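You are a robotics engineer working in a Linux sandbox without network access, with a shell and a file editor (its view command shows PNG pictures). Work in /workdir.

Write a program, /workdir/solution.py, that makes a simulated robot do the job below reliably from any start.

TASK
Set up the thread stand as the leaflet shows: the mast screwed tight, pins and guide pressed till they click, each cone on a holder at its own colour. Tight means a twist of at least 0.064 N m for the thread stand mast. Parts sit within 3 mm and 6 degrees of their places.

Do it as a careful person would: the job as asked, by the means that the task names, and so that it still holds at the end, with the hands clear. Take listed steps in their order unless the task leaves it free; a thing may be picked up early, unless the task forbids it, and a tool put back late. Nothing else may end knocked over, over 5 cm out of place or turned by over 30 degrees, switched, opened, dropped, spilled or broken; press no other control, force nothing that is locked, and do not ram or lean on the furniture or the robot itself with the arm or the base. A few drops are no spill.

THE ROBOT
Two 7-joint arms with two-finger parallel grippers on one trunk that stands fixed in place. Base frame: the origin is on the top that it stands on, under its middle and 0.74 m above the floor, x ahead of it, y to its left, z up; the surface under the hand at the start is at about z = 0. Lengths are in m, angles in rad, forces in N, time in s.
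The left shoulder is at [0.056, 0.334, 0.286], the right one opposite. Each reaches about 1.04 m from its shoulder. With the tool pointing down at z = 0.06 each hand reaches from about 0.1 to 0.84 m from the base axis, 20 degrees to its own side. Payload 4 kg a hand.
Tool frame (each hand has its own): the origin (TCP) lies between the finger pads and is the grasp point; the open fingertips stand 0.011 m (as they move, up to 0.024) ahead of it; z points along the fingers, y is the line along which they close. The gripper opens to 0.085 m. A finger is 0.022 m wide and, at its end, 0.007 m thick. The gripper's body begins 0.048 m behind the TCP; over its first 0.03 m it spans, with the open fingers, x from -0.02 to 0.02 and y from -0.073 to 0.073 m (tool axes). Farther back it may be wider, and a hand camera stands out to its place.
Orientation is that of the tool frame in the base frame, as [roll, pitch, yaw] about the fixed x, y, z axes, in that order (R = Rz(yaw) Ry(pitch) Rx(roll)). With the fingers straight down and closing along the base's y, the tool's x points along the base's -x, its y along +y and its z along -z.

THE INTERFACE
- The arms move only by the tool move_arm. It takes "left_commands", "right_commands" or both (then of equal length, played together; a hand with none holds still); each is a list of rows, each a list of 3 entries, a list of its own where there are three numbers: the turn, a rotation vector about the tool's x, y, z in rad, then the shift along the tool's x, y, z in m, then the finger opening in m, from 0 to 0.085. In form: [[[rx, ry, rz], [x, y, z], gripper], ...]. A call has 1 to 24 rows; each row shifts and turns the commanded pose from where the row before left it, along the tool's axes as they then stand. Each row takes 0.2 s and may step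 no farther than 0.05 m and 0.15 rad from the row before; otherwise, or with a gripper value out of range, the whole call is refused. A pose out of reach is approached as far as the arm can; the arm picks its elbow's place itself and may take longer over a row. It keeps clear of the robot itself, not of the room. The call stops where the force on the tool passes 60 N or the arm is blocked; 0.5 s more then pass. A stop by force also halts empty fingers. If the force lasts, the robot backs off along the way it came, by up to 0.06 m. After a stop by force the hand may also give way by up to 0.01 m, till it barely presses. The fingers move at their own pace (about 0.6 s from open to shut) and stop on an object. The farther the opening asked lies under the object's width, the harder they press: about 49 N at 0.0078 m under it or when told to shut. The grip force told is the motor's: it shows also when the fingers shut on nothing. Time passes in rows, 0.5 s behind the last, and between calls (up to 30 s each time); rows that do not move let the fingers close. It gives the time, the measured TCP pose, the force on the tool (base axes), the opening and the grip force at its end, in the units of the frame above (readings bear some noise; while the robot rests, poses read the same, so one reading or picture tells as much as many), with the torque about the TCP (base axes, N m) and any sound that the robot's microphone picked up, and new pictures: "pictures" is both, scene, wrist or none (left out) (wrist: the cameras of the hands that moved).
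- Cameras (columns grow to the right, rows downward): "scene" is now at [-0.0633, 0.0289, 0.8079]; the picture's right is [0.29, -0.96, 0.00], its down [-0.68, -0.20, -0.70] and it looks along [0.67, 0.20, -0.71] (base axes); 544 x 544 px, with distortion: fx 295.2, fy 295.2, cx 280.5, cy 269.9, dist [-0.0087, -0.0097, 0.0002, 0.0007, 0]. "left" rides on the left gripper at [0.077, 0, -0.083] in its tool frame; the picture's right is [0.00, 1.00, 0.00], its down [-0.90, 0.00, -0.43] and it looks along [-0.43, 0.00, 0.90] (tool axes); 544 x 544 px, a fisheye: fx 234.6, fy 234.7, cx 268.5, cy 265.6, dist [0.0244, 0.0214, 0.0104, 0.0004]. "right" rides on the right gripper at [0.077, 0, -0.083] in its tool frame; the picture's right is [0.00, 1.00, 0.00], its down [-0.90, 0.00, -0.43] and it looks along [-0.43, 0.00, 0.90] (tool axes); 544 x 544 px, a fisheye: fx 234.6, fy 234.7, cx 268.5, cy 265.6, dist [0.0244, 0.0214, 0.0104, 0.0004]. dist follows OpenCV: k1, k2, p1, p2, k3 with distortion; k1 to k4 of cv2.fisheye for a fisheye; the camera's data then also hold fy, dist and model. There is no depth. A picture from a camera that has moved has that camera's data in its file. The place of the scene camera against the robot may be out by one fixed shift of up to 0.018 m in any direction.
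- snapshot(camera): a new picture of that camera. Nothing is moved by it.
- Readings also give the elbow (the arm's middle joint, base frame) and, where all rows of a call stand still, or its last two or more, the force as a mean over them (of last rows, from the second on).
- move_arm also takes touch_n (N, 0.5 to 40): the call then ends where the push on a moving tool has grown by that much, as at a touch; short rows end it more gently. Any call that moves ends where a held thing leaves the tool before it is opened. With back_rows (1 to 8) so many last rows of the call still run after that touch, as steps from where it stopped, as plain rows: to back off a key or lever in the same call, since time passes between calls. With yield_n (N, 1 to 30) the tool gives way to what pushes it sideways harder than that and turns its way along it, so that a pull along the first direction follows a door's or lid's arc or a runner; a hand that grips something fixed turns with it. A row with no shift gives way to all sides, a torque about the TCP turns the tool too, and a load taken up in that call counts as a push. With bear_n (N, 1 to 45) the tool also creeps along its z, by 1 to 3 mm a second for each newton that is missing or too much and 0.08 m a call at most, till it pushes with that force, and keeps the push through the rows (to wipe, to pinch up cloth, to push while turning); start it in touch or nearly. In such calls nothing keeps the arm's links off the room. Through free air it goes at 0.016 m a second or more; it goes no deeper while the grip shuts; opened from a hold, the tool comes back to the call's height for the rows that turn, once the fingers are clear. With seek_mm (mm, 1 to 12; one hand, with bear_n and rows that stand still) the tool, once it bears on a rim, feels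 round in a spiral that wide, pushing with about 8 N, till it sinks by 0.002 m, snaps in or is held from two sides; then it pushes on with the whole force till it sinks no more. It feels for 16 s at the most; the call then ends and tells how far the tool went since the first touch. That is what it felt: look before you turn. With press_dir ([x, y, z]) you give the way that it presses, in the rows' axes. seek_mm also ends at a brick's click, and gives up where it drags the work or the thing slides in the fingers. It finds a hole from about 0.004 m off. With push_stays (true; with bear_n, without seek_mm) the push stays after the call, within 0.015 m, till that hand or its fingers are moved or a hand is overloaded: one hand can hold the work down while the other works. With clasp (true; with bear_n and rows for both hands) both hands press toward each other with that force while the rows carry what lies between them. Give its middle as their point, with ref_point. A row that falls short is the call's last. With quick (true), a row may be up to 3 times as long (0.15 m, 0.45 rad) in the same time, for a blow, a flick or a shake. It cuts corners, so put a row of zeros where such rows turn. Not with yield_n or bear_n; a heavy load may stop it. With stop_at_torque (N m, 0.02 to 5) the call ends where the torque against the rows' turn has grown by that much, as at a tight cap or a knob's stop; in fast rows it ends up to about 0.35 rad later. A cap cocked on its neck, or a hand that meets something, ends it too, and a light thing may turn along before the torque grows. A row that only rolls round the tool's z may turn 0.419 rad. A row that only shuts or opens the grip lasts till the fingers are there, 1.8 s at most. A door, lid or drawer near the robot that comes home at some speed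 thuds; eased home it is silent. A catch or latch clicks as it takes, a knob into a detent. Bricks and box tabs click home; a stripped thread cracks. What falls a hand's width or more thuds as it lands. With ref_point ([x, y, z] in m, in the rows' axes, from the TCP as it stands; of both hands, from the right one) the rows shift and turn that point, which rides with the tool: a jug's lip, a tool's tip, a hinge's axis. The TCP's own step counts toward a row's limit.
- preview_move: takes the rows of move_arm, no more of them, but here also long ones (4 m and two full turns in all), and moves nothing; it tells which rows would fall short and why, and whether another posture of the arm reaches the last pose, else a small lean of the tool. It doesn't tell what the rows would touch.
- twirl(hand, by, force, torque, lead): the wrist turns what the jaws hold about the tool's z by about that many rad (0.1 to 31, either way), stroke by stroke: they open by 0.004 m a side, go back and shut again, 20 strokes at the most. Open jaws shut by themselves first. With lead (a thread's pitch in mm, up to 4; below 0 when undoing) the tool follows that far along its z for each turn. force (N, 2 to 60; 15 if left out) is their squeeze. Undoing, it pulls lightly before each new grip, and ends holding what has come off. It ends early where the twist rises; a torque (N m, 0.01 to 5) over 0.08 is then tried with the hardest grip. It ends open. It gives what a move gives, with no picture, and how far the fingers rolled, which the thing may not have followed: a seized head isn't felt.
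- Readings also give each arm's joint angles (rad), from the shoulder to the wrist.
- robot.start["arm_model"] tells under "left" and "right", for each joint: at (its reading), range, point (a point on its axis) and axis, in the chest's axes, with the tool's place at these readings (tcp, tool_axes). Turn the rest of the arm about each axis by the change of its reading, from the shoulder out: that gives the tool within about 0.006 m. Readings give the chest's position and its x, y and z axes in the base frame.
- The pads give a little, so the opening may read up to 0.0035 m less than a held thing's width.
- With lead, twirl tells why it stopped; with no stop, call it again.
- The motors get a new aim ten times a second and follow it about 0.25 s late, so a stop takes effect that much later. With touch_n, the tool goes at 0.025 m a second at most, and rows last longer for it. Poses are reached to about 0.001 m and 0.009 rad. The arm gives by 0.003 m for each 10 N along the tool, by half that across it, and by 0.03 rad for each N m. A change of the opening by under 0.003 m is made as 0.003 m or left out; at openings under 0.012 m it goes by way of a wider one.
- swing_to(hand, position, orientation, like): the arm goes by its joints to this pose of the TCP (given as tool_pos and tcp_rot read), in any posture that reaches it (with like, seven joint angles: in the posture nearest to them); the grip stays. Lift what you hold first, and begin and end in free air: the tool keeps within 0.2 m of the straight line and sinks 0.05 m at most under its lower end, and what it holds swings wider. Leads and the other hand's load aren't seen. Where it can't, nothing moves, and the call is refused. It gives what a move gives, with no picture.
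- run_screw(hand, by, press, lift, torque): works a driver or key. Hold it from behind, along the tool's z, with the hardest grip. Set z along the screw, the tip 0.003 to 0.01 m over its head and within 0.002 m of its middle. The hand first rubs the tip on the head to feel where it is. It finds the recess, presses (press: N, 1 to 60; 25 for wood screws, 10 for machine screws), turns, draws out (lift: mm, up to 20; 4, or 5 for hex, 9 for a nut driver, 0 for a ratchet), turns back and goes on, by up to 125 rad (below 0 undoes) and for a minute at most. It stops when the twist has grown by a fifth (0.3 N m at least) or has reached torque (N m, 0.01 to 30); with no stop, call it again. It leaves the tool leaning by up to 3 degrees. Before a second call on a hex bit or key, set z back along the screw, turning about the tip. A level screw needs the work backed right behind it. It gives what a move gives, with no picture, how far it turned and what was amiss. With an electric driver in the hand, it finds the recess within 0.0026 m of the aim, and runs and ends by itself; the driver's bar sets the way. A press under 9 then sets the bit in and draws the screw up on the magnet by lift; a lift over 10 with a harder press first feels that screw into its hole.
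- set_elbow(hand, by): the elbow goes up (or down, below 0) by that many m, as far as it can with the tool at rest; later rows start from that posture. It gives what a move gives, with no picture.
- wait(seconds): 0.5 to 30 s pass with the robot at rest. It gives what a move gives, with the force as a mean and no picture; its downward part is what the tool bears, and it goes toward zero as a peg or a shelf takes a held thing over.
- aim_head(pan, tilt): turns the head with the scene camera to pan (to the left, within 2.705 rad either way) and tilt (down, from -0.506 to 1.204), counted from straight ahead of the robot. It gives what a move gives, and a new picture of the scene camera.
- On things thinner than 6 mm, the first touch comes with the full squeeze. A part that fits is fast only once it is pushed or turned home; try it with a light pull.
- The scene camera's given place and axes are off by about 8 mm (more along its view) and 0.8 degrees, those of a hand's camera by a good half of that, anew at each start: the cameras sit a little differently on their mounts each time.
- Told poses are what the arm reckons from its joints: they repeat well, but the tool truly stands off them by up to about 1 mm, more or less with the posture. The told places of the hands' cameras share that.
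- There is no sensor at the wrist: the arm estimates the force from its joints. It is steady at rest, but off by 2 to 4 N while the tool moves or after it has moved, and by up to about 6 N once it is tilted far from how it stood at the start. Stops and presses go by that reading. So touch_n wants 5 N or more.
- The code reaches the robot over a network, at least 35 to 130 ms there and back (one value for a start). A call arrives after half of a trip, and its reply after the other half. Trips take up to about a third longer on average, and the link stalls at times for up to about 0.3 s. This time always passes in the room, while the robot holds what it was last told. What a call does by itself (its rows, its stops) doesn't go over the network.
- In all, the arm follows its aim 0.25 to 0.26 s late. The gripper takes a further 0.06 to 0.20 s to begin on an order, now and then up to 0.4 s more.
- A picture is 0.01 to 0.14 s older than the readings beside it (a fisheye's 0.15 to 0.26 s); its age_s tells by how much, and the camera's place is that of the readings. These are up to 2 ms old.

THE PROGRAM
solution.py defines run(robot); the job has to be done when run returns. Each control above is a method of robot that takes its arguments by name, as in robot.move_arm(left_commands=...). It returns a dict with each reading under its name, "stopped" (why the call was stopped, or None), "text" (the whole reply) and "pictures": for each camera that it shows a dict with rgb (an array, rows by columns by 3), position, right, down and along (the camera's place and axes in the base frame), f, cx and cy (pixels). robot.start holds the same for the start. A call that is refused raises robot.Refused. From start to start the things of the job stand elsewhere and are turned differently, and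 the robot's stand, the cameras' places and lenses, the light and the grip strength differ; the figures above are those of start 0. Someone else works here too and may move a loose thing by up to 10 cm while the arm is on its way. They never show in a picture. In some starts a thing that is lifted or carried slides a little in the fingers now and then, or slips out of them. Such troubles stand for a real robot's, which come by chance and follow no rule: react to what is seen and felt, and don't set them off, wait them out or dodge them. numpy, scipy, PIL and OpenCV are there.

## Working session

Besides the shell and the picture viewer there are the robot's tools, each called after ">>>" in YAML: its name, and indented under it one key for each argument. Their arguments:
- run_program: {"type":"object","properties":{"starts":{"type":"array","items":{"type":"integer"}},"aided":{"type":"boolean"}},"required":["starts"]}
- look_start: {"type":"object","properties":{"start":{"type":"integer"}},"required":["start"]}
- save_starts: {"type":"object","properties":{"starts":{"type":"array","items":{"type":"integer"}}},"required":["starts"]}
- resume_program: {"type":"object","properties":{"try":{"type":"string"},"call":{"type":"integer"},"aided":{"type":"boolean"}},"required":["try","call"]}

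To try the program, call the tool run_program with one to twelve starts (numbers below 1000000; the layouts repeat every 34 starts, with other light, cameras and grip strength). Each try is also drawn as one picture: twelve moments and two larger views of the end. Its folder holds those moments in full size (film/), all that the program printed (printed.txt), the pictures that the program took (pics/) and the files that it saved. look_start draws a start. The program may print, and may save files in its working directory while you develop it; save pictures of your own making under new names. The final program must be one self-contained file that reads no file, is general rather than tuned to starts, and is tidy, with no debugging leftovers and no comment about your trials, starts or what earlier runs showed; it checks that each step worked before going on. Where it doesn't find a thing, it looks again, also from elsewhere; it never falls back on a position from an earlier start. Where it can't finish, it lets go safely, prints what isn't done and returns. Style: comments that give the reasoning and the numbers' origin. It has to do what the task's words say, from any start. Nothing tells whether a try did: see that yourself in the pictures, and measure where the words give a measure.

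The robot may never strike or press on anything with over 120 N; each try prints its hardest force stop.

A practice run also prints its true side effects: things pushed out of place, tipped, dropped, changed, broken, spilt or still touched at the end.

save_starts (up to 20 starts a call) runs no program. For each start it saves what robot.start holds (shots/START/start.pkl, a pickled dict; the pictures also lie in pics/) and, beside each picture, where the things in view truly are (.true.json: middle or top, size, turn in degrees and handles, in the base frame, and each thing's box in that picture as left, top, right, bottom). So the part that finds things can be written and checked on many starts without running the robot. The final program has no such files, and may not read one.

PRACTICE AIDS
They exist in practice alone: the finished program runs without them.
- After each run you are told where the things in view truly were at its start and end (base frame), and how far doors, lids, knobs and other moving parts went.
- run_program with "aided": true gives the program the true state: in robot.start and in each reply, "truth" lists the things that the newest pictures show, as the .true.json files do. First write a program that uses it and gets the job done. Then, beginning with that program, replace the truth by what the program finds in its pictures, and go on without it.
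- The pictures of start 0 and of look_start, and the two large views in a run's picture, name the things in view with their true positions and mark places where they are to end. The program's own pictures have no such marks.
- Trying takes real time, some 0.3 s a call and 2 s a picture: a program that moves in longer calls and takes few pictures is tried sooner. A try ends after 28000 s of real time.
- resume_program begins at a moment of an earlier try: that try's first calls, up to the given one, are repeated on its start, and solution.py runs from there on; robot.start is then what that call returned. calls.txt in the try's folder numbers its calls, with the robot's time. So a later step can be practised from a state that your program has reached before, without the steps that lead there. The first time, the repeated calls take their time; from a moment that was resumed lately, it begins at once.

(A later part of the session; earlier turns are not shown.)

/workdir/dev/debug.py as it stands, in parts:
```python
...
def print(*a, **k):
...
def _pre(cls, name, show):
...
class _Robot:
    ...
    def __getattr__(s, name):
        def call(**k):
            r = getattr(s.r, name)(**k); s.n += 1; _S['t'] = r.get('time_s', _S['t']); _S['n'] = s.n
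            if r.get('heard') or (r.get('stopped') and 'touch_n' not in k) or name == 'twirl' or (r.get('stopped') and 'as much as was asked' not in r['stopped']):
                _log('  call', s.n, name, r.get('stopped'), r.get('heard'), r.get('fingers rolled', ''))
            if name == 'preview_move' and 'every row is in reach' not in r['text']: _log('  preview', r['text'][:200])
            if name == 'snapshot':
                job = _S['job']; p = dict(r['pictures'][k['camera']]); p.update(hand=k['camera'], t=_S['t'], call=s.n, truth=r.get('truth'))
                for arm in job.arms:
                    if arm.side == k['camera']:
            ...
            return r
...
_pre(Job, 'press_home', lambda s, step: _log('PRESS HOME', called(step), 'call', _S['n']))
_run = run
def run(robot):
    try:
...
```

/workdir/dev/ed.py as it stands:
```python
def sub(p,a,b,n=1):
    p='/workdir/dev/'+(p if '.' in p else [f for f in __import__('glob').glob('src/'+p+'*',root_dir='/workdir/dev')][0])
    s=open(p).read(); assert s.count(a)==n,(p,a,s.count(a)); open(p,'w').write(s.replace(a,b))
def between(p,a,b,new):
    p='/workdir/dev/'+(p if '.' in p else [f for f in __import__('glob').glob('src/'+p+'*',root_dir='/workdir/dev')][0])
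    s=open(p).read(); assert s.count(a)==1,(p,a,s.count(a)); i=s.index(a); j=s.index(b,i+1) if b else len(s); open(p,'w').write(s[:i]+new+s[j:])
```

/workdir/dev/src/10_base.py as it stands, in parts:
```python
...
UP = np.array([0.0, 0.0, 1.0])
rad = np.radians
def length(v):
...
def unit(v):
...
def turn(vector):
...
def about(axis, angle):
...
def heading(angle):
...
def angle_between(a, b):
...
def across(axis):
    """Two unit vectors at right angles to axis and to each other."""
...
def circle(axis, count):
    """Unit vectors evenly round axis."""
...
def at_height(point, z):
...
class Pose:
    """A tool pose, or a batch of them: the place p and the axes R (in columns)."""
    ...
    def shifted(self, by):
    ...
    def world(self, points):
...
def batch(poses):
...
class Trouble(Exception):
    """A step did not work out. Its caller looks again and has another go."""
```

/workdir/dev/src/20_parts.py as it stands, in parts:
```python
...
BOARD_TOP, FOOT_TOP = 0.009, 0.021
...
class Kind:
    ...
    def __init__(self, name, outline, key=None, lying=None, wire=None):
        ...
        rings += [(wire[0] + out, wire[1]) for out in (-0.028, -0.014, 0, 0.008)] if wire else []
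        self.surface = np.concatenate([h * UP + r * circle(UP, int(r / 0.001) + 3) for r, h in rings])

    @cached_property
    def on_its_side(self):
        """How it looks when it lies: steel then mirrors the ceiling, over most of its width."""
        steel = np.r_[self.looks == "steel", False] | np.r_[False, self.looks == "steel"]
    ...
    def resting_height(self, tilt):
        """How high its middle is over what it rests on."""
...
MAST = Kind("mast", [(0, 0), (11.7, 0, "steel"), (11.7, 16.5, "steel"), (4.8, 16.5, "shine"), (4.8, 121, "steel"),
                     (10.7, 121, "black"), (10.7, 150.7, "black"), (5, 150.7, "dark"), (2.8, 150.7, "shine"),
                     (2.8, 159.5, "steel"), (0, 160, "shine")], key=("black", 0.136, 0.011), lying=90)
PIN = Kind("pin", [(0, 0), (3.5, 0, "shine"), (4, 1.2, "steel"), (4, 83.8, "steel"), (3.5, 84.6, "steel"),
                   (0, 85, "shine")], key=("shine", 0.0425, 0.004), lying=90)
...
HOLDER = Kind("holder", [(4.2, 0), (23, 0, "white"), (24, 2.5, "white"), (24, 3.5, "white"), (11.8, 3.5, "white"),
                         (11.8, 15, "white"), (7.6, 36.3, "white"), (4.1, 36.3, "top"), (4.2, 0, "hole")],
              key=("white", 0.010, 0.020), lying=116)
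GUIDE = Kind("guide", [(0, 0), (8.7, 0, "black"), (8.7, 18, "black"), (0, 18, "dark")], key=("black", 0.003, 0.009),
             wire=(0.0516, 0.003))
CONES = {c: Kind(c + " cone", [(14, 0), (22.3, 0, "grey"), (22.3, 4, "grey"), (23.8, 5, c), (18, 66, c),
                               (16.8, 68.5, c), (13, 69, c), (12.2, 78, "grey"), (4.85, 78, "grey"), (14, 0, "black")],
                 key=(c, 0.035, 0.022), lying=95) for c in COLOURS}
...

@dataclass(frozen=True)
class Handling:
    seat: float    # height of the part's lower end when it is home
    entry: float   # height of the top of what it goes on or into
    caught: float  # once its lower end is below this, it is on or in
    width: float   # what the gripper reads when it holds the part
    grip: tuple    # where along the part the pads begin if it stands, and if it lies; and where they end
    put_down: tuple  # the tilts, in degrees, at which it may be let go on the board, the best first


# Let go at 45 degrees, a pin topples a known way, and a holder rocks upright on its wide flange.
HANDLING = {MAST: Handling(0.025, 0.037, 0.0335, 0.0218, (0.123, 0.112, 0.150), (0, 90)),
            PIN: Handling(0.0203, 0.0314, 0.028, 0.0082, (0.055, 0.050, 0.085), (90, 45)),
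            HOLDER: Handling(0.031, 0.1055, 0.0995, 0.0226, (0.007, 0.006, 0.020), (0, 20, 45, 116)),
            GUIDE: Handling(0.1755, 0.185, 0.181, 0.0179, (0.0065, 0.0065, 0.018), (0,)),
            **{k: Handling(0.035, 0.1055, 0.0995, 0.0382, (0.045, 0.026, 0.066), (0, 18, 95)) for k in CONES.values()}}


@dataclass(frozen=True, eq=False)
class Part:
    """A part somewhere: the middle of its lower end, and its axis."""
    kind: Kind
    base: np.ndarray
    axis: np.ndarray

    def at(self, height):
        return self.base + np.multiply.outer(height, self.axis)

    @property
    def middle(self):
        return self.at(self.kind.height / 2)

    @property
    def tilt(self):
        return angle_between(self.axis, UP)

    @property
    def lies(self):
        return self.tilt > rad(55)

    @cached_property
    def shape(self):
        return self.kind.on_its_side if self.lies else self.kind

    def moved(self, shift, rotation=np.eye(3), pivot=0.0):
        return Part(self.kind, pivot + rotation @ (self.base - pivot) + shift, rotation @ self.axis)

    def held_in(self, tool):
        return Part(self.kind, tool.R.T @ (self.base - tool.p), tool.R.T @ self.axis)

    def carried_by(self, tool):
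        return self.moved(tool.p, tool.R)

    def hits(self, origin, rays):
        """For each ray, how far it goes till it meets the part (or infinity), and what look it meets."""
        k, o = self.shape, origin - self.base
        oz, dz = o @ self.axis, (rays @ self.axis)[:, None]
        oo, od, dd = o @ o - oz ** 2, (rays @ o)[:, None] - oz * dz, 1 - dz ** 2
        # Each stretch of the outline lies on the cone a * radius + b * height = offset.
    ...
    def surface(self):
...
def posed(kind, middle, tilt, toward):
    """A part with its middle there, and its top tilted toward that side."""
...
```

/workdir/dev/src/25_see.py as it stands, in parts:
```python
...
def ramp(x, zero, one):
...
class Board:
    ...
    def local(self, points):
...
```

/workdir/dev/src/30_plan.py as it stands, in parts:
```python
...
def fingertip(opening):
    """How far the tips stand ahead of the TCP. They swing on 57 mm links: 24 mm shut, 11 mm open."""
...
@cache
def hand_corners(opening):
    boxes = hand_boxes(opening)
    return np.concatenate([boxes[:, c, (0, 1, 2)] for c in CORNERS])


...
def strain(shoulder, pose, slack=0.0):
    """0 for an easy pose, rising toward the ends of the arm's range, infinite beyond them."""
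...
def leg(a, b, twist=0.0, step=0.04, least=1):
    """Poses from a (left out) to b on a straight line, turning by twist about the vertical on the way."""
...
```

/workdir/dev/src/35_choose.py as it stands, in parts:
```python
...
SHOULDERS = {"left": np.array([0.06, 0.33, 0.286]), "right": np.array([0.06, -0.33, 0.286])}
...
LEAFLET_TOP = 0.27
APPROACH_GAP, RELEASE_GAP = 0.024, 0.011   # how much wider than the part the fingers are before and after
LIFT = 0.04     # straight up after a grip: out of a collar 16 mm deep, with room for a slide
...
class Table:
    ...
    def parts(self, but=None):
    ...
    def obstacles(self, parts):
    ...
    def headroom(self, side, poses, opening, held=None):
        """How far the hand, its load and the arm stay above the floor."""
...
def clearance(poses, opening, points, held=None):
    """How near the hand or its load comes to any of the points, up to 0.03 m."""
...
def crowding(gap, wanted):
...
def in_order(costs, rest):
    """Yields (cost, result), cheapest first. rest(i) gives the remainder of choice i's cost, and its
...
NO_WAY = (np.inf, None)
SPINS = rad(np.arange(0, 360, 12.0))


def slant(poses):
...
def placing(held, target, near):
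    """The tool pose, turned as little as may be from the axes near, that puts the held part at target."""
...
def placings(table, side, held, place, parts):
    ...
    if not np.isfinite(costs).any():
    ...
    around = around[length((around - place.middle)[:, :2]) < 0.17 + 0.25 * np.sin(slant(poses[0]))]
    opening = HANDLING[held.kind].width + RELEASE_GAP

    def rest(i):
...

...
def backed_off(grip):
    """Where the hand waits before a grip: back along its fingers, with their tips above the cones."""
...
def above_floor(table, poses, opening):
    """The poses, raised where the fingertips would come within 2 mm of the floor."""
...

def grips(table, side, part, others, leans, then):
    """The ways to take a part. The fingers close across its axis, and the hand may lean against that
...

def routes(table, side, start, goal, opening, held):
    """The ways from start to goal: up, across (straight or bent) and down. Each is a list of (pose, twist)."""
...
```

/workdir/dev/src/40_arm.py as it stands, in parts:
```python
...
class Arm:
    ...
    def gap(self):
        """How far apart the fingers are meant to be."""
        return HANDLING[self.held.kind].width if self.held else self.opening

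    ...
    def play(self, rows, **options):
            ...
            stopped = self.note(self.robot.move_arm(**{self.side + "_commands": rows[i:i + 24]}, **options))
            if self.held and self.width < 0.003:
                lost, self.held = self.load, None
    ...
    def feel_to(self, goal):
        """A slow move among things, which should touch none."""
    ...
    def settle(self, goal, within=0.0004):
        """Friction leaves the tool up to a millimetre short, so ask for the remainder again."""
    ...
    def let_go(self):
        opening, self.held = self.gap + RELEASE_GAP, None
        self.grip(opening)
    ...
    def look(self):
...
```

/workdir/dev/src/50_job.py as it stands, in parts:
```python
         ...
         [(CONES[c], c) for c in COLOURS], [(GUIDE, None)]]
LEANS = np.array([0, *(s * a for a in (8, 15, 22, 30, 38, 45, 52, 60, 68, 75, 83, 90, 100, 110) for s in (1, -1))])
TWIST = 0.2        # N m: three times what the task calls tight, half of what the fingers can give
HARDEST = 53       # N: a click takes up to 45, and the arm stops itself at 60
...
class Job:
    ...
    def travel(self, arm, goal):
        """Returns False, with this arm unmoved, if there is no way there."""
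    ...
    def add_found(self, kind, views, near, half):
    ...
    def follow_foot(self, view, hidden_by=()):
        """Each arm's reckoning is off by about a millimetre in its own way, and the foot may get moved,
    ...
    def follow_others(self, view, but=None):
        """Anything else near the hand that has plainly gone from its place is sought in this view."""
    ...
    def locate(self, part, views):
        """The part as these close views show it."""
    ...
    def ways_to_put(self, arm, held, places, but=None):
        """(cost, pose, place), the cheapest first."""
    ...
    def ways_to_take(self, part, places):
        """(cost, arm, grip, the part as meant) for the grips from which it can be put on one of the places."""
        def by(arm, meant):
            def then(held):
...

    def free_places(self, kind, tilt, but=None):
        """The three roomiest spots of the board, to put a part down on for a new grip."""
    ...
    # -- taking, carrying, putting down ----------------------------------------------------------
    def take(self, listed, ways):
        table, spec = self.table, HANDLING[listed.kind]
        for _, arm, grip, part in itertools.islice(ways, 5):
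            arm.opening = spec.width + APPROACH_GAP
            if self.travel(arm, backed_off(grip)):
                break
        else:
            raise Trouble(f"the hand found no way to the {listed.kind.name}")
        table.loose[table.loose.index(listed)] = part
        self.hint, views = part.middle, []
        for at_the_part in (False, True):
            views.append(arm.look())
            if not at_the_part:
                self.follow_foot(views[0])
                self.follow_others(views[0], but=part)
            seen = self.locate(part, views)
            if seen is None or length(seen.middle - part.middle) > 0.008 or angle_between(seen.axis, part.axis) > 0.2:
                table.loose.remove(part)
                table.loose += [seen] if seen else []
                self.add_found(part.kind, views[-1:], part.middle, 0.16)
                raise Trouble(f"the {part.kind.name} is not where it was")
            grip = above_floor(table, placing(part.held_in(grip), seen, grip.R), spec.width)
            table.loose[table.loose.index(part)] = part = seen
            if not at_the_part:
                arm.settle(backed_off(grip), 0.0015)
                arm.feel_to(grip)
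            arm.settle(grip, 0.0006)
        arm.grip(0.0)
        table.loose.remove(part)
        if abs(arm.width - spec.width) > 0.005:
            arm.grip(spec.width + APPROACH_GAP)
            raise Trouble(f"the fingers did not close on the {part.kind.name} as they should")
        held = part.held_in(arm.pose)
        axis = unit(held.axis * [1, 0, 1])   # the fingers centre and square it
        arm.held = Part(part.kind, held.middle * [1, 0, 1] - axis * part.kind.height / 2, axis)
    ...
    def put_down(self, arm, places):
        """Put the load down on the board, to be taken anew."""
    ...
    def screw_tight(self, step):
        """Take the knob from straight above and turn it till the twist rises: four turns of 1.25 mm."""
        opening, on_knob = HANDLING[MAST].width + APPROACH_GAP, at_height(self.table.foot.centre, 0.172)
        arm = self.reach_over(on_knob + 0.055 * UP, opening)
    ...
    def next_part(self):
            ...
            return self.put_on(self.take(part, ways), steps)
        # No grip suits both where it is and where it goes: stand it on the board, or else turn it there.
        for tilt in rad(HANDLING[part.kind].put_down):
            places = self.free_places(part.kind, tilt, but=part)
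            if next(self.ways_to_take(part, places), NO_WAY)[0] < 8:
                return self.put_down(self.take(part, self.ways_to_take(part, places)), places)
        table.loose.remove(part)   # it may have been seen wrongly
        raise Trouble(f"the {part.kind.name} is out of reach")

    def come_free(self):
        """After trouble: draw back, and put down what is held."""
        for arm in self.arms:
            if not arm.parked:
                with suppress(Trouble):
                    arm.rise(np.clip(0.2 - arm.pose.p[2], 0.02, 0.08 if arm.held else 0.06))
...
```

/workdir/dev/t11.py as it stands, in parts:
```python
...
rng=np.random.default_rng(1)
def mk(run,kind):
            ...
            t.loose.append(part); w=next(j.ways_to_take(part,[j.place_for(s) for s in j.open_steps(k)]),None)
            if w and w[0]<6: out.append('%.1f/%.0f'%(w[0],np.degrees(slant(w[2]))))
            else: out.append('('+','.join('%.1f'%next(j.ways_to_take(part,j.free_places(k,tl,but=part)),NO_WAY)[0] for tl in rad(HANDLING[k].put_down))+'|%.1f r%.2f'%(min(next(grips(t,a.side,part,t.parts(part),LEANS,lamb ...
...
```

```bash
cd /workdir/dev; cat > t12.py <<'E'
from t11 import *
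def diag(table, side, part, others, leans):
    spec, tip = HANDLING[part.kind], fingertip(HANDLING[part.kind].width)
    spin, lean = (x.ravel() for x in np.meshgrid(SPINS, rad(leans)))
    y = about(part.axis, spin) @ (unit(np.cross(UP, part.axis)) if part.tilt > 0.1 else across(part.axis)[0])
    z = turn(y * lean[:, None]) @ -part.axis
    low = spec.grip[int(part.lies)]
    poses = Pose(part.at(low + 0.012 * np.cos(lean) + 0.011 * np.abs(np.sin(lean))) - z * (tip - 0.012), np.stack([np.cross(y, z), y, z], -1))
    poses = above_floor(table, poses, spec.width)
    line = poses.local(part.at(np.arange(low, spec.grip[2], 0.001)))
    contact = 0.001 * (np.abs(line - [0, 0, tip - 0.019]) < [0.011, 0.002, 0.019]).all(-1).sum(1)
    st=np.max([strain(SHOULDERS[side], q) for q in (poses, backed_off(poses), poses.shifted(LIFT * UP))], 0)
    a=slant(poses)<=rad(62); b=a&(contact>=.003); c=b&np.isfinite(st)
    around, opening = table.obstacles(others), spec.width + APPROACH_GAP
    n=[0,0,0]
    for i in np.flatnonzero(c):
        grip = poses[i]
        path = batch([grip.shifted(LIFT * UP), *leg(backed_off(grip), grip, step=0.02)])
        if clearance(path, opening, around)<.002: n[0]+=1
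        elif table.headroom(side, path, opening)<=.001: n[1]+=1
        elif clearance(path, opening, part.surface)<=.001: n[2]+=1
    return 'slant %d contact %d reach %d | clutter %d headroom %d own %d'%(a.sum(),b.sum(),c.sum(),*n)
for kind in sys.argv[1:]:
    for run in ('020_start1','020_start4'):
        j,k=mk(run,kind); t=j.table; n=0
        while n<14:
            c=t.board.centre+rng.uniform(-.3,.3)*t.board.along+rng.uniform(-.17,.12)*t.board.toward_leaflet
            part=posed(k,at_height(c,BOARD_TOP+k.resting_height(rad(k.lying))),rad(k.lying),heading(rng.uniform(0,7)))
            if length((part.surface-t.foot.centre)[:,:2]).min()<.09 or min(length(q.surface[::5,None]-part.surface[::9]).min() for q in t.parts())<.006: continue
            n+=1; t.loose.append(part)
            if min(next(grips(t,a.side,part,t.parts(part),LEANS,lambda h:0),NO_WAY)[0] for a in j.arms)>5:
                print(kind,run,np.round(t.board.local(part.middle),2),np.round(part.axis@np.c_[t.board.along,t.board.toward_leaflet],1))
                for a in j.arms: print('    r %.2f'%length((part.middle-a.shoulder)[:2]),diag(t,a.side,part,t.parts(part),LEANS))
            t.loose.remove(part)
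E
python t12.py pin holder mast cone
```

```text
pin 020_start1 [ 0.2  -0.05] [0.1 1. ]
    r 0.37 slant 202 contact 22 reach 19 | clutter 19 headroom 0 own 0
    r 0.59 slant 202 contact 22 reach 6 | clutter 6 headroom 0 own 0
pin 020_start1 [-0.03 -0.13] [0.9 0.4]
    r 0.61 slant 202 contact 22 reach 4 | clutter 0 headroom 4 own 0
    r 0.67 slant 202 contact 22 reach 18 | clutter 10 headroom 8 own 0
pin 020_start1 [-0.26  0.02] [-0.9 -0.4]
    r 0.82 slant 202 contact 22 reach 0 | clutter 0 headroom 0 own 0
    r 0.63 slant 202 contact 22 reach 8 | clutter 8 headroom 0 own 0
pin 020_start1 [ 0.06 -0.09] [-0.9 -0.4]
    r 0.52 slant 202 contact 22 reach 5 | clutter 0 headroom 5 own 0
    r 0.63 slant 202 contact 22 reach 10 | clutter 1 headroom 9 own 0
pin 020_start1 [ 0.24 -0.05] [-0.2  1. ]
    r 0.33 slant 202 contact 22 reach 19 | clutter 19 headroom 0 own 0
    r 0.59 slant 202 contact 22 reach 4 | clutter 4 headroom 0 own 0
pin 020_start4 [-0.26 -0.1 ] [-1.   0.2]
    r 0.77 slant 202 contact 22 reach 2 | clutter 2 headroom 0 own 0
    r 0.74 slant 202 contact 22 reach 0 | clutter 0 headroom 0 own 0
pin 020_start4 [0.05 0.07] [-0.9  0.4]
    r 0.44 slant 202 contact 22 reach 11 | clutter 0 headroom 11 own 0
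    r 0.51 slant 202 contact 22 reach 22 | clutter 2 headroom 20 own 0
pin 020_start4 [ 0.16 -0.02] [ 0.2 -1. ]
    r 0.35 slant 202 contact 22 reach 21 | clutter 21 headroom 0 own 0
    r 0.61 slant 202 contact 22 reach 4 | clutter 4 headroom 0 own 0
pin 020_start4 [-0.    0.11] [ 0.9 -0.4]
    r 0.49 slant 202 contact 22 reach 9 | clutter 0 headroom 9 own 0
    r 0.47 slant 202 contact 22 reach 20 | clutter 1 headroom 19 own 0
pin 020_start4 [ 0.3  -0.09] [-0.9 -0.4]
    r 0.27 slant 202 contact 22 reach 9 | clutter 9 headroom 0 own 0
    r 0.73 slant 202 contact 22 reach 0 | clutter 0 headroom 0 own 0
holder 020_start1 [0.06 0.06] [-0.4  0.8]
    r 0.49 slant 118 contact 46 reach 37 | clutter 2 headroom 26 own 9
    r 0.47 slant 118 contact 46 reach 26 | clutter 2 headroom 19 own 5
holder 020_start1 [-0.13  0.06] [ 0.7 -0.5]
    r 0.68 slant 118 contact 46 reach 31 | clutter 25 headroom 1 own 5
    r 0.52 slant 118 contact 46 reach 40 | clutter 31 headroom 2 own 7
holder 020_start1 [-0.28 -0.12] [-0.6  0.6]
    r 0.85 slant 118 contact 46 reach 0 | clutter 0 headroom 0 own 0
    r 0.75 slant 118 contact 46 reach 16 | clutter 0 headroom 16 own 0
holder 020_start1 [-0.27 -0.12] [ 0.5 -0.8]
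    r 0.85 slant 118 contact 46 reach 0 | clutter 0 headroom 0 own 0
    r 0.75 slant 118 contact 46 reach 4 | clutter 0 headroom 4 own 0
holder 020_start1 [0.27 0.06] [-0.6  0.7]
    r 0.28 slant 118 contact 46 reach 32 | clutter 32 headroom 0 own 0
    r 0.50 slant 118 contact 46 reach 22 | clutter 20 headroom 2 own 0
holder 020_start1 [0.21 0.1 ] [-0.5 -0.7]
    r 0.35 slant 118 contact 46 reach 37 | clutter 25 headroom 2 own 10
    r 0.44 slant 118 contact 46 reach 31 | clutter 16 headroom 3 own 12
holder 020_start1 [0.09 0.01] [-0.5 -0.8]
    r 0.47 slant 118 contact 46 reach 30 | clutter 24 headroom 0 own 6
    r 0.52 slant 118 contact 46 reach 17 | clutter 13 headroom 0 own 4
holder 020_start1 [-0.07 -0.16] [-0.2 -0.9]
    r 0.66 slant 118 contact 48 reach 10 | clutter 4 headroom 4 own 2
    r 0.71 slant 118 contact 48 reach 0 | clutter 0 headroom 0 own 0
holder 020_start1 [ 0.23 -0.08] [-0.5 -0.7]
    r 0.35 slant 118 contact 46 reach 27 | clutter 26 headroom 0 own 1
    r 0.62 slant 118 contact 46 reach 12 | clutter 12 headroom 0 own 0
holder 020_start1 [0.28 0.05] [ 0.9 -0. ]
    r 0.28 slant 118 contact 46 reach 4 | clutter 2 headroom 2 own 0
    r 0.51 slant 118 contact 46 reach 37 | clutter 30 headroom 1 own 6
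holder 020_start4 [0.26 0.01] [-0.  -0.9]
    r 0.25 slant 118 contact 46 reach 30 | clutter 20 headroom 2 own 8
    r 0.61 slant 118 contact 46 reach 7 | clutter 0 headroom 1 own 6
holder 020_start4 [0.08 0.01] [-0.5 -0.7]
    r 0.42 slant 118 contact 46 reach 27 | clutter 22 headroom 1 own 4
    r 0.58 slant 118 contact 46 reach 15 | clutter 11 headroom 0 own 4
holder 020_start4 [0.1  0.03] [ 0.3 -0.9]
    r 0.40 slant 118 contact 46 reach 36 | clutter 21 headroom 2 own 13
    r 0.56 slant 118 contact 46 reach 10 | clutter 0 headroom 3 own 7
holder 020_start4 [-0.29 -0.15] [-0.3 -0.8]
    r 0.82 slant 118 contact 46 reach 0 | clutter 0 headroom 0 own 0
    r 0.80 slant 118 contact 46 reach 0 | clutter 0 headroom 0 own 0
holder 020_start4 [0.27 0.02] [-0.1  0.9]
    r 0.24 slant 118 contact 46 reach 19 | clutter 15 headroom 2 own 2
    r 0.61 slant 118 contact 46 reach 19 | clutter 13 headroom 2 own 4
holder 020_start4 [-0.26 -0.15] [ 0.6 -0.7]
    r 0.79 slant 118 contact 46 reach 14 | clutter 0 headroom 3 own 10
    r 0.80 slant 118 contact 46 reach 2 | clutter 0 headroom 2 own 0
holder 020_start4 [-0.22  0.12] [-0.6 -0.6]
    r 0.71 slant 118 contact 46 reach 4 | clutter 0 headroom 2 own 2
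    r 0.53 slant 118 contact 46 reach 12 | clutter 0 headroom 3 own 9
holder 020_start4 [-0.27 -0.15] [-0.2 -0.9]
    r 0.80 slant 118 contact 46 reach 0 | clutter 0 headroom 0 own 0
    r 0.80 slant 118 contact 46 reach 0 | clutter 0 headroom 0 own 0
holder 020_start4 [-0.14 -0.09] [-0.9 -0.2]
    r 0.66 slant 118 contact 46 reach 3 | clutter 0 headroom 1 own 2
    r 0.70 slant 118 contact 46 reach 6 | clutter 0 headroom 2 own 4
holder 020_start4 [-0.17  0.06] [ 0.8 -0.4]
    r 0.66 slant 118 contact 46 reach 30 | clutter 21 headroom 1 own 8
    r 0.57 slant 118 contact 46 reach 36 | clutter 27 headroom 0 own 9
holder 020_start4 [-0.2  -0.03] [0.9 0.2]
    r 0.70 slant 118 contact 46 reach 24 | clutter 18 headroom 0 own 6
    r 0.66 slant 118 contact 46 reach 41 | clutter 35 headroom 0 own 6
mast 020_start1 [0.27 0.07] [-0.2 -1. ]
    r 0.29 slant 202 contact 46 reach 33 | clutter 33 headroom 0 own 0
    r 0.49 slant 202 contact 46 reach 27 | clutter 27 headroom 0 own 0
mast 020_start1 [-0.24 -0.11] [-0.1 -1. ]
    r 0.82 slant 202 contact 46 reach 0 | clutter 0 headroom 0 own 0
    r 0.72 slant 202 contact 46 reach 8 | clutter 8 headroom 0 own 0
mast 020_start1 [0.04 0.08] [ 0.5 -0.8]
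    r 0.52 slant 202 contact 12 reach 12 | clutter 0 headroom 12 own 0
    r 0.45 slant 202 contact 12 reach 12 | clutter 0 headroom 12 own 0
mast 020_start1 [ 0.15 -0.08] [1.  0.2]
    r 0.42 slant 202 contact 46 reach 20 | clutter 20 headroom 0 own 0
    r 0.61 slant 202 contact 46 reach 38 | clutter 38 headroom 0 own 0
mast 020_start1 [ 0.24 -0.05] [ 0.9 -0.5]
    r 0.34 slant 202 contact 46 reach 23 | clutter 23 headroom 0 own 0
    r 0.59 slant 202 contact 46 reach 24 | clutter 24 headroom 0 own 0
mast 020_start1 [-0.29 -0.09] [-1.   0.1]
    r 0.86 slant 202 contact 110 reach 0 | clutter 0 headroom 0 own 0
    r 0.73 slant 202 contact 110 reach 19 | clutter 0 headroom 19 own 0
mast 020_start1 [0.26 0.08] [ 0.1 -1. ]
    r 0.30 slant 202 contact 46 reach 30 | clutter 30 headroom 0 own 0
    r 0.47 slant 202 contact 46 reach 21 | clutter 21 headroom 0 own 0
mast 020_start1 [0.06 0.04] [ 0.1 -1. ]
    r 0.49 slant 202 contact 0 reach 0 | clutter 0 headroom 0 own 0
    r 0.49 slant 202 contact 0 reach 0 | clutter 0 headroom 0 own 0
mast 020_start4 [ 0.17 -0.02] [ 0.7 -0.7]
    r 0.34 slant 202 contact 46 reach 32 | clutter 32 headroom 0 own 0
    r 0.62 slant 202 contact 46 reach 17 | clutter 17 headroom 0 own 0
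mast 020_start4 [0.  0.1] [ 0.7 -0.7]
    r 0.49 slant 202 contact 0 reach 0 | clutter 0 headroom 0 own 0
    r 0.49 slant 202 contact 0 reach 0 | clutter 0 headroom 0 own 0
mast 020_start4 [0.29 0.04] [-1.  -0.3]
    r 0.21 slant 202 contact 46 reach 20 | clutter 20 headroom 0 own 0
    r 0.60 slant 202 contact 46 reach 46 | clutter 46 headroom 0 own 0
mast 020_start4 [-0.17  0.  ] [0.2 1. ]
    r 0.67 slant 202 contact 2 reach 2 | clutter 0 headroom 2 own 0
    r 0.62 slant 202 contact 2 reach 1 | clutter 0 headroom 1 own 0
mast 020_start4 [-0.08 -0.09] [-0.9  0.5]
    r 0.60 slant 202 contact 0 reach 0 | clutter 0 headroom 0 own 0
    r 0.68 slant 202 contact 0 reach 0 | clutter 0 headroom 0 own 0
cone 020_start1 [-0.28 -0.16] [-0.8 -0.5]
    r 0.86 slant 184 contact 82 reach 0 | clutter 0 headroom 0 own 0
    r 0.78 slant 184 contact 82 reach 5 | clutter 0 headroom 5 own 0
```

```bash
cd /workdir/dev; cp -r src src_021; python - <<'E'
from ed import *
sub('20',"""        self.surface = np.concatenate([h * UP + r * circle(UP, int(r / 0.001) + 3) for r, h in rings])
""","""        self.surface = np.concatenate([h * UP + r * circle(UP, int(r / 0.001) + 3) for r, h in rings])
        dense = np.linspace(self.corners[:-1], self.corners[1:], 200).reshape(-1, 2)
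        self.levels = np.arange(0, self.height, 0.001)   # and the outer radius at each of them
        self.radii = np.array([dense[np.abs(dense[:, 1] - h) < 0.0006, 0].max() for h in self.levels])
""")
between('20','@dataclass(frozen=True)\nclass Handling','@dataclass(frozen=True, eq=False)\nclass Part','''@dataclass(frozen=True)
class Handling:
    seat: float      # height of the part's lower end when it is home
    entry: float     # height of the top of what it goes on or into
    caught: float    # once its lower end is below this, it is on or in
    grips: tuple     # where along the part the pads begin: the usual place, then others for when it lies
    put_down: tuple  # the tilts, in degrees, at which it may be let go on the board, the best first


# Let go at 45 degrees, a pin topples a known way, and a holder rocks upright on its wide flange.
HANDLING = {MAST: Handling(0.025, 0.037, 0.0335, (0.123, 0.112, 0.075, 0.035), (0, 90)),
            PIN: Handling(0.0203, 0.0314, 0.028, (0.055, 0.045, 0.030), (90, 45)),
            HOLDER: Handling(0.031, 0.1055, 0.0995, (0.007, 0.011, 0.017, -0.010), (0, 20, 45, 116)),
            GUIDE: Handling(0.1755, 0.185, 0.181, (0.0065,), (0,)),
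            **{k: Handling(0.035, 0.1055, 0.0995, (0.045, 0.026, 0.008), (0, 18, 95)) for k in CONES.values()}}


''')
sub('30',"""@cache
def hand_corners(opening):""",'''def between_pads(part, poses):
    """How wide the part is between the pads of the hand at these poses, and over what length they touch it."""
    line = poses.local(part.at(part.kind.levels))
    radii = part.kind.radii * (np.abs(line - [0, 0, 0.0045]) < [0.011, 0.004, 0.019]).all(-1)
    widest = radii.max(-1)
    return 2 * widest, 0.001 * (radii > np.maximum(widest[..., None] - 0.001, 0)).sum(-1)


@cache
def hand_corners(opening):''')
sub('35',"APPROACH_GAP, RELEASE_GAP = 0.024, 0.011   # how much wider than the part the fingers are before and after",
"WIDE_GAP, NARROW_GAP = 0.023, 0.011   # how much wider than the part the fingers come in, and let go")
sub('35',"    opening = HANDLING[held.kind].width + RELEASE_GAP\n","    opening = between_pads(held, Pose(0 * UP, np.eye(3)))[0] + NARROW_GAP\n")
between('35','def grips(','def routes(','''@dataclass(frozen=True, eq=False)
class Grip:
    pose: Pose
    width: float     # of the part between the pads
    opening: float   # with which the fingers come in


def grips(table, side, part, low, others, then):
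    """The ways to take a part with the pads beginning at low along it. The fingers close across its axis,
    and the hand may lean against that axis, for reach or room. then(held) is the cost of going on so."""
    spin, lean = (x.ravel() for x in np.meshgrid(SPINS, LEANS))
    y = about(part.axis, spin) @ (unit(np.cross(UP, part.axis)) if part.tilt > 0.1 else across(part.axis)[0])
    z = turn(y * lean[:, None]) @ -part.axis
    width = 2 * np.interp(low + 0.010, part.kind.levels, part.kind.radii)
    # The part's axis crosses the pads 12 mm from their end, and their lowest corner is at low.
    poses = Pose(part.at(low + 0.012 * np.cos(lean) + 0.011 * np.abs(np.sin(lean))) - z * (fingertip(width) - 0.012),
                 np.stack([np.cross(y, z), y, z], -1))
    poses = above_floor(table, poses, width)
    widths, contact = between_pads(part, poses)
    # With the camera close to the part's axis, the part would hide its own place.
    camera_off_axis = length(np.cross(poses.world(np.array([[0.077, 0, -0.083]]))[:, 0] - part.base, part.axis))
    costs = (0.3 * (slant(poses) / rad(25)) ** 2 + 0.3 * (lean / rad(25)) ** 2 + ramp(contact, 0.009, 0.003) ** 2
             + ramp(camera_off_axis, 0.06, 0.03) ** 2
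             + np.max([strain(SHOULDERS[side], q) for q in (poses, backed_off(poses), poses.shifted(LIFT * UP))], 0))
    costs[(slant(poses) > rad(62)) | (contact < 0.003)] = np.inf
    around = table.obstacles(others)
    around = around[length((around - part.middle)[:, :2]) < 0.35]

    def room(i):
        path = batch([poses[i].shifted(LIFT * UP), *leg(backed_off(poses[i]), poses[i], step=0.02)])
        for gap, penalty in ((WIDE_GAP, 0), (NARROW_GAP, 0.7)):
            opening = widths[i] + gap
            cost = crowding(clearance(path, opening, around), 0.012)
            if np.isfinite(cost) and table.headroom(side, path, opening) > 0.001 < clearance(path, opening, part.surface):
                return cost + penalty, Grip(poses[i], widths[i], opening)
        return NO_WAY

    by_lean = costs.reshape(len(LEANS), -1)

    def best_of_lean(k):
        cost, grip = next(in_order(by_lean[k], lambda i: room(k * len(SPINS) + i)), NO_WAY)
        return (cost - by_lean[k].min() + then(part.held_in(grip.pose)), grip) if grip else NO_WAY

    return in_order(by_lean.min(1), best_of_lean)


''')
sub('35',"SPINS = rad(np.arange(0, 360, 12.0))\n","SPINS = rad(np.arange(0, 360, 12.0))\nLEANS = rad([0, *(s * a for a in (8, 15, 22, 30, 38, 45, 52, 60, 68, 75, 83, 90, 100, 110, 120) for s in (1, -1))])\n")
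sub('50',"LEANS = np.array([0, *(s * a for a in (8, 15, 22, 30, 38, 45, 52, 60, 68, 75, 83, 90, 100, 110) for s in (1, -1))])\n","")
sub('40',"        return HANDLING[self.held.kind].width if self.held else self.opening","        return round(self.width, 3) if self.held else self.opening")
sub('40',"self.gap + RELEASE_GAP","self.gap + NARROW_GAP")
sub('40',"            if self.held and self.width < 0.003:","            if self.held and (self.width < 0.003 or \"left the tool\" in str(stopped)):")
between('50','        def by(arm, meant):','    def free_places','''        def by(arm, meant, low):
            def then(held):
                return next(self.ways_to_put(arm, held, places, but=part), NO_WAY)[0]
            return ((cost + 0.25 * arm.parked + 0.4 * lows.index(low), arm, grip, meant)
                    for cost, grip in grips(self.table, arm.side, meant, low, self.table.parts(but=part), then))
        lows = HANDLING[part.kind].grips[:None if part.lies else 1]
        ends = [part, Part(PIN, part.at(PIN.height), -part.axis)] if part.kind is PIN and part.lies else [part]   # they are alike
        return heapq.merge(*itertools.starmap(by, itertools.product(self.workers, ends, lows)), key=lambda way: way[0])

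''')
between('50','    def take(self, listed, ways):','        held = part.held_in(arm.pose)\n','''    def take(self, listed, ways):
        table = self.table
        for _, arm, grip, part in itertools.islice(ways, 5):
            arm.opening, pose = grip.opening, grip.pose
            if self.travel(arm, backed_off(pose)):
                break
        else:
            raise Trouble(f"the hand found no way to the {listed.kind.name}")
        table.loose[table.loose.index(listed)] = part
        self.hint, views = part.middle, []
        for at_the_part in (False, True):
            views.append(arm.look())
            if not at_the_part:
                self.follow_foot(views[0])
                self.follow_others(views[0], but=part)
            seen = self.locate(part, views)
            if seen is None or length(seen.middle - part.middle) > 0.008 or angle_between(seen.axis, part.axis) > 0.2:
                table.loose.remove(part)
                table.loose += [seen] if seen else []
                self.add_found(part.kind, views[-1:], part.middle, 0.16)
                raise Trouble(f"the {part.kind.name} is not where it was")
            pose = above_floor(table, placing(part.held_in(pose), seen, pose.R), grip.width)
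            table.loose[table.loose.index(part)] = part = seen
            if not at_the_part:
                arm.settle(backed_off(pose), 0.0015)
                arm.feel_to(pose)
            arm.settle(pose, 0.0006)
        arm.grip(0.0)
        table.loose.remove(part)
        if abs(arm.width - grip.width) > 0.005:
            arm.grip(grip.opening)
            raise Trouble(f"the fingers did not close on the {part.kind.name} as they should")
''')
sub('50',"opening, on_knob = HANDLING[MAST].width + APPROACH_GAP, at_height(self.table.foot.centre, 0.172)","opening, on_knob = 0.022 + WIDE_GAP, at_height(self.table.foot.centre, 0.172)")
between('50',"        # No grip suits both where","    def come_free",'''        # No grip suits both where it is and where it goes: stand it on the board, or else turn it there.
        # If it is hemmed in, set a neighbour aside first.
        gaps = {p: length((p.middle - part.middle)[:2]) for p in table.loose if p is part or p.kind is not PIN}
        for shifted in sorted((p for p in gaps if gaps[p] < 0.12), key=gaps.get):
            for tilt in rad(HANDLING[shifted.kind].put_down):
                places = self.free_places(shifted.kind, tilt, but=part if shifted is part else None)
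                ways = self.ways_to_take(shifted, places)
                if (best := next(ways, NO_WAY))[0] < 9:
                    return self.put_down(self.take(shifted, itertools.chain([best], ways)), places)
        table.loose.remove(part)   # it may have been seen wrongly
        raise Trouble(f"the {part.kind.name} is out of reach")

''')
E
python - <<'E'
s=open('/workdir/dev/t11.py').read()
s=s.replace("np.degrees(slant(w[2]))","np.degrees(slant(w[2].pose))").replace("next(grips(t,a.side,part,t.parts(part),LEANS,lambda h:0),NO_WAY)[0] for a in j.arms","next(grips(t,a.side,part,low,t.parts(part),lambda h:0),NO_WAY)[0] for a in j.arms for low in HANDLING[k].grips")
open('/workdir/dev/t11.py','w').write(s)
E
time python t11.py pin holder mast cone
```

```text
pin (inf,inf|inf r0.37) 3.5/22 4.2/0 3.4/30 (6.2,6.2|7.2 r0.63) 4.7/15 3.1/30 3.1/30 3.7/22 4.4/45 3.1/22 3.1/30 22s
pin (inf,inf|inf r0.44) 3.6/30 3.3/15 3.5/22 2.8/30 4.7/15 3.1/30 3.1/30 5.6/0 4.2/32 4.0/7 4.8/38 13s
holder (inf,4.2,3.8,5.5|3.6 r0.50) (inf,3.8,3.8,5.4|3.5 r0.43) (inf,7.2,5.5,6.5|4.0 r0.38) 5.1/33 (inf,inf,5.6,6.1|5.0 r0.52) (inf,inf,4.8,6.2|4.3 r0.55) (inf,inf,6.0,7.4|4.5 r0.75) 5.3/35 5.5/35 (inf,inf,6.1,7.1|4.7 r0.75) (inf,inf,8.8,8.6|6.7 r0.28) (inf,inf,6.5,7.0|5.1 r0.35) 67s
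holder (6.8,6.6,6.6,7.4|5.3 r0.47) (inf,inf,8.6,8.3|6.4 r0.41) (inf,4.6,4.6,5.8|4.3 r0.62) (inf,8.7,8.1,7.2|5.4 r0.67) (inf,inf,6.9,7.3|5.7 r0.22) (inf,inf,6.6,7.0|5.9 r0.25) (inf,inf,8.5,7.4|5.7 r0.42) (inf,5.6,5.6,6.1|4.5 r0.40) (inf,inf,8.8,9.2|8.1 r0.80) 4.5/49 (inf,7.6,5.1,6.1|4.9 r0.46) (inf,inf,7.1,7.3|5.4 r0.24) 82s
mast (inf,inf|inf r0.77) 3.8/19 (inf,10.4|8.1 r0.77) 3.4/38 4.2/22 3.1/15 (inf,9.2|8.1 r0.72) 2.8/25 3.0/40 3.6/19 4.2/32 2.2/46 10s
mast 2.2/45 5.1/12 3.1/19 5.3/7 2.8/25 3.2/30 2.3/40 (inf,9.6|8.1 r0.34) 2.4/40 5.4/12 2.8/25 3.2/19 11s
cone 3.4/31 2.6/37 3.9/27 2.5/44 3.2/37 (inf,inf,7.3|6.2 r0.74) 2.5/44 3.6/42 2.4/50 2.5/51 3.7/35 3.9/36 13s
cone 5.4/36 3.7/20 2.7/37 3.9/20 3.4/31 3.5/37 (inf,inf,6.9|5.5 r0.81) 3.7/31 3.3/23 4.1/36 3.9/23 3.7/27 10s
real	3m48.754s
user	3m45.806s
sys	0m3.063s
```

```bash
cd /workdir/dev; python - <<'E'
from ed import *
sub('50',"(best := next(ways, NO_WAY))[0] < 9:","(best := next(ways, NO_WAY))[0] < 11:")
sub('debug.py',"""            r = getattr(s.r, name)(**k); s.n += 1;""","""            dropped = False
            if name == 'move_arm' and _S['job']:
                for arm in _S['job'].arms:
                    rows = k.get(arm.side + '_commands')
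                    if rows and arm.held and _S.get('fuse') is not None and not _S.get('safe'):
                        if _S['fuse'] < len(rows):
                            n = _S['fuse']; _S['fuse'] = None; dropped = True; w = arm.width + 0.006
                            k = {arm.side + '_commands': rows[:min(n, 20)] + [[*rows[n][:2], w], [[0, 0, 0], [0, 0, 0], w], [[0, 0, 0], [0, 0, 0], w], [[0, 0, 0], [0, 0, 0], 0.0]]}
                        else: _S['fuse'] -= len(rows)
            if _tm.time() - _S['t0'] > _LIMIT: raise SystemExit('practice time is up')
            r = getattr(s.r, name)(**k)
            if dropped: r = dict(r, stopped='(test) the held thing left the tool')
            s.n += 1;""")
sub('debug.py',"_run = run\n","""_DROP, _LIMIT, _RNG = DROPRATE, 5400, np.random.default_rng()
def _arm_fuse(*a): _S['safe'] = False; _S['fuse'] = int(_RNG.integers(3, 26)) if _RNG.random() < _DROP else None
_pre(Job, 'take', _arm_fuse)
_pre(Job, 'feel_in', lambda *a: _S.__setitem__('safe', True))
_pre(Job, 'feel_length', lambda *a: _S.__setitem__('safe', True))
_pre(Job, 'put_down', lambda *a: _S.__setitem__('safe', True))
_run = run
""")
E
cat > build.sh <<'E'
#!/bin/sh
# build.sh final | DROPRATE
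cd /workdir/dev
cat src/[0-9]*.py > ../solution.py
[ "$1" = final ] || sed "s/DROPRATE/${1:-0}/" debug.py >> ../solution.py
python -m py_compile ../solution.py && rm -rf ../__pycache__ && wc -l ../solution.py
E
./build.sh 0.33; grep -n "width\b" src/*.py | grep -v "^src/3[05]" | cut -c1-150
```

```text
1943 ../solution.py
src/20_parts.py:35:        """How it looks when it lies: steel then mirrors the ceiling, over most of its width."""
src/40_arm.py:29:        self.width, self.force = reply[self.side + "_grip_width"], reply[self.side + "_force"][2]
src/40_arm.py:41:        return round(self.width, 3) if self.held else self.opening
src/40_arm.py:52:            if self.held and (self.width < 0.003 or "left the tool" in str(stopped)):
src/40_arm.py:137:        return View(self.robot.snapshot(camera=self.side)["pictures"][self.side], self.eye, self.pose, self.width)
src/50_job.py:289:            pose = above_floor(table, placing(part.held_in(pose), seen, pose.R), grip.width)
src/50_job.py:297:        if abs(arm.width - grip.width) > 0.005:
```

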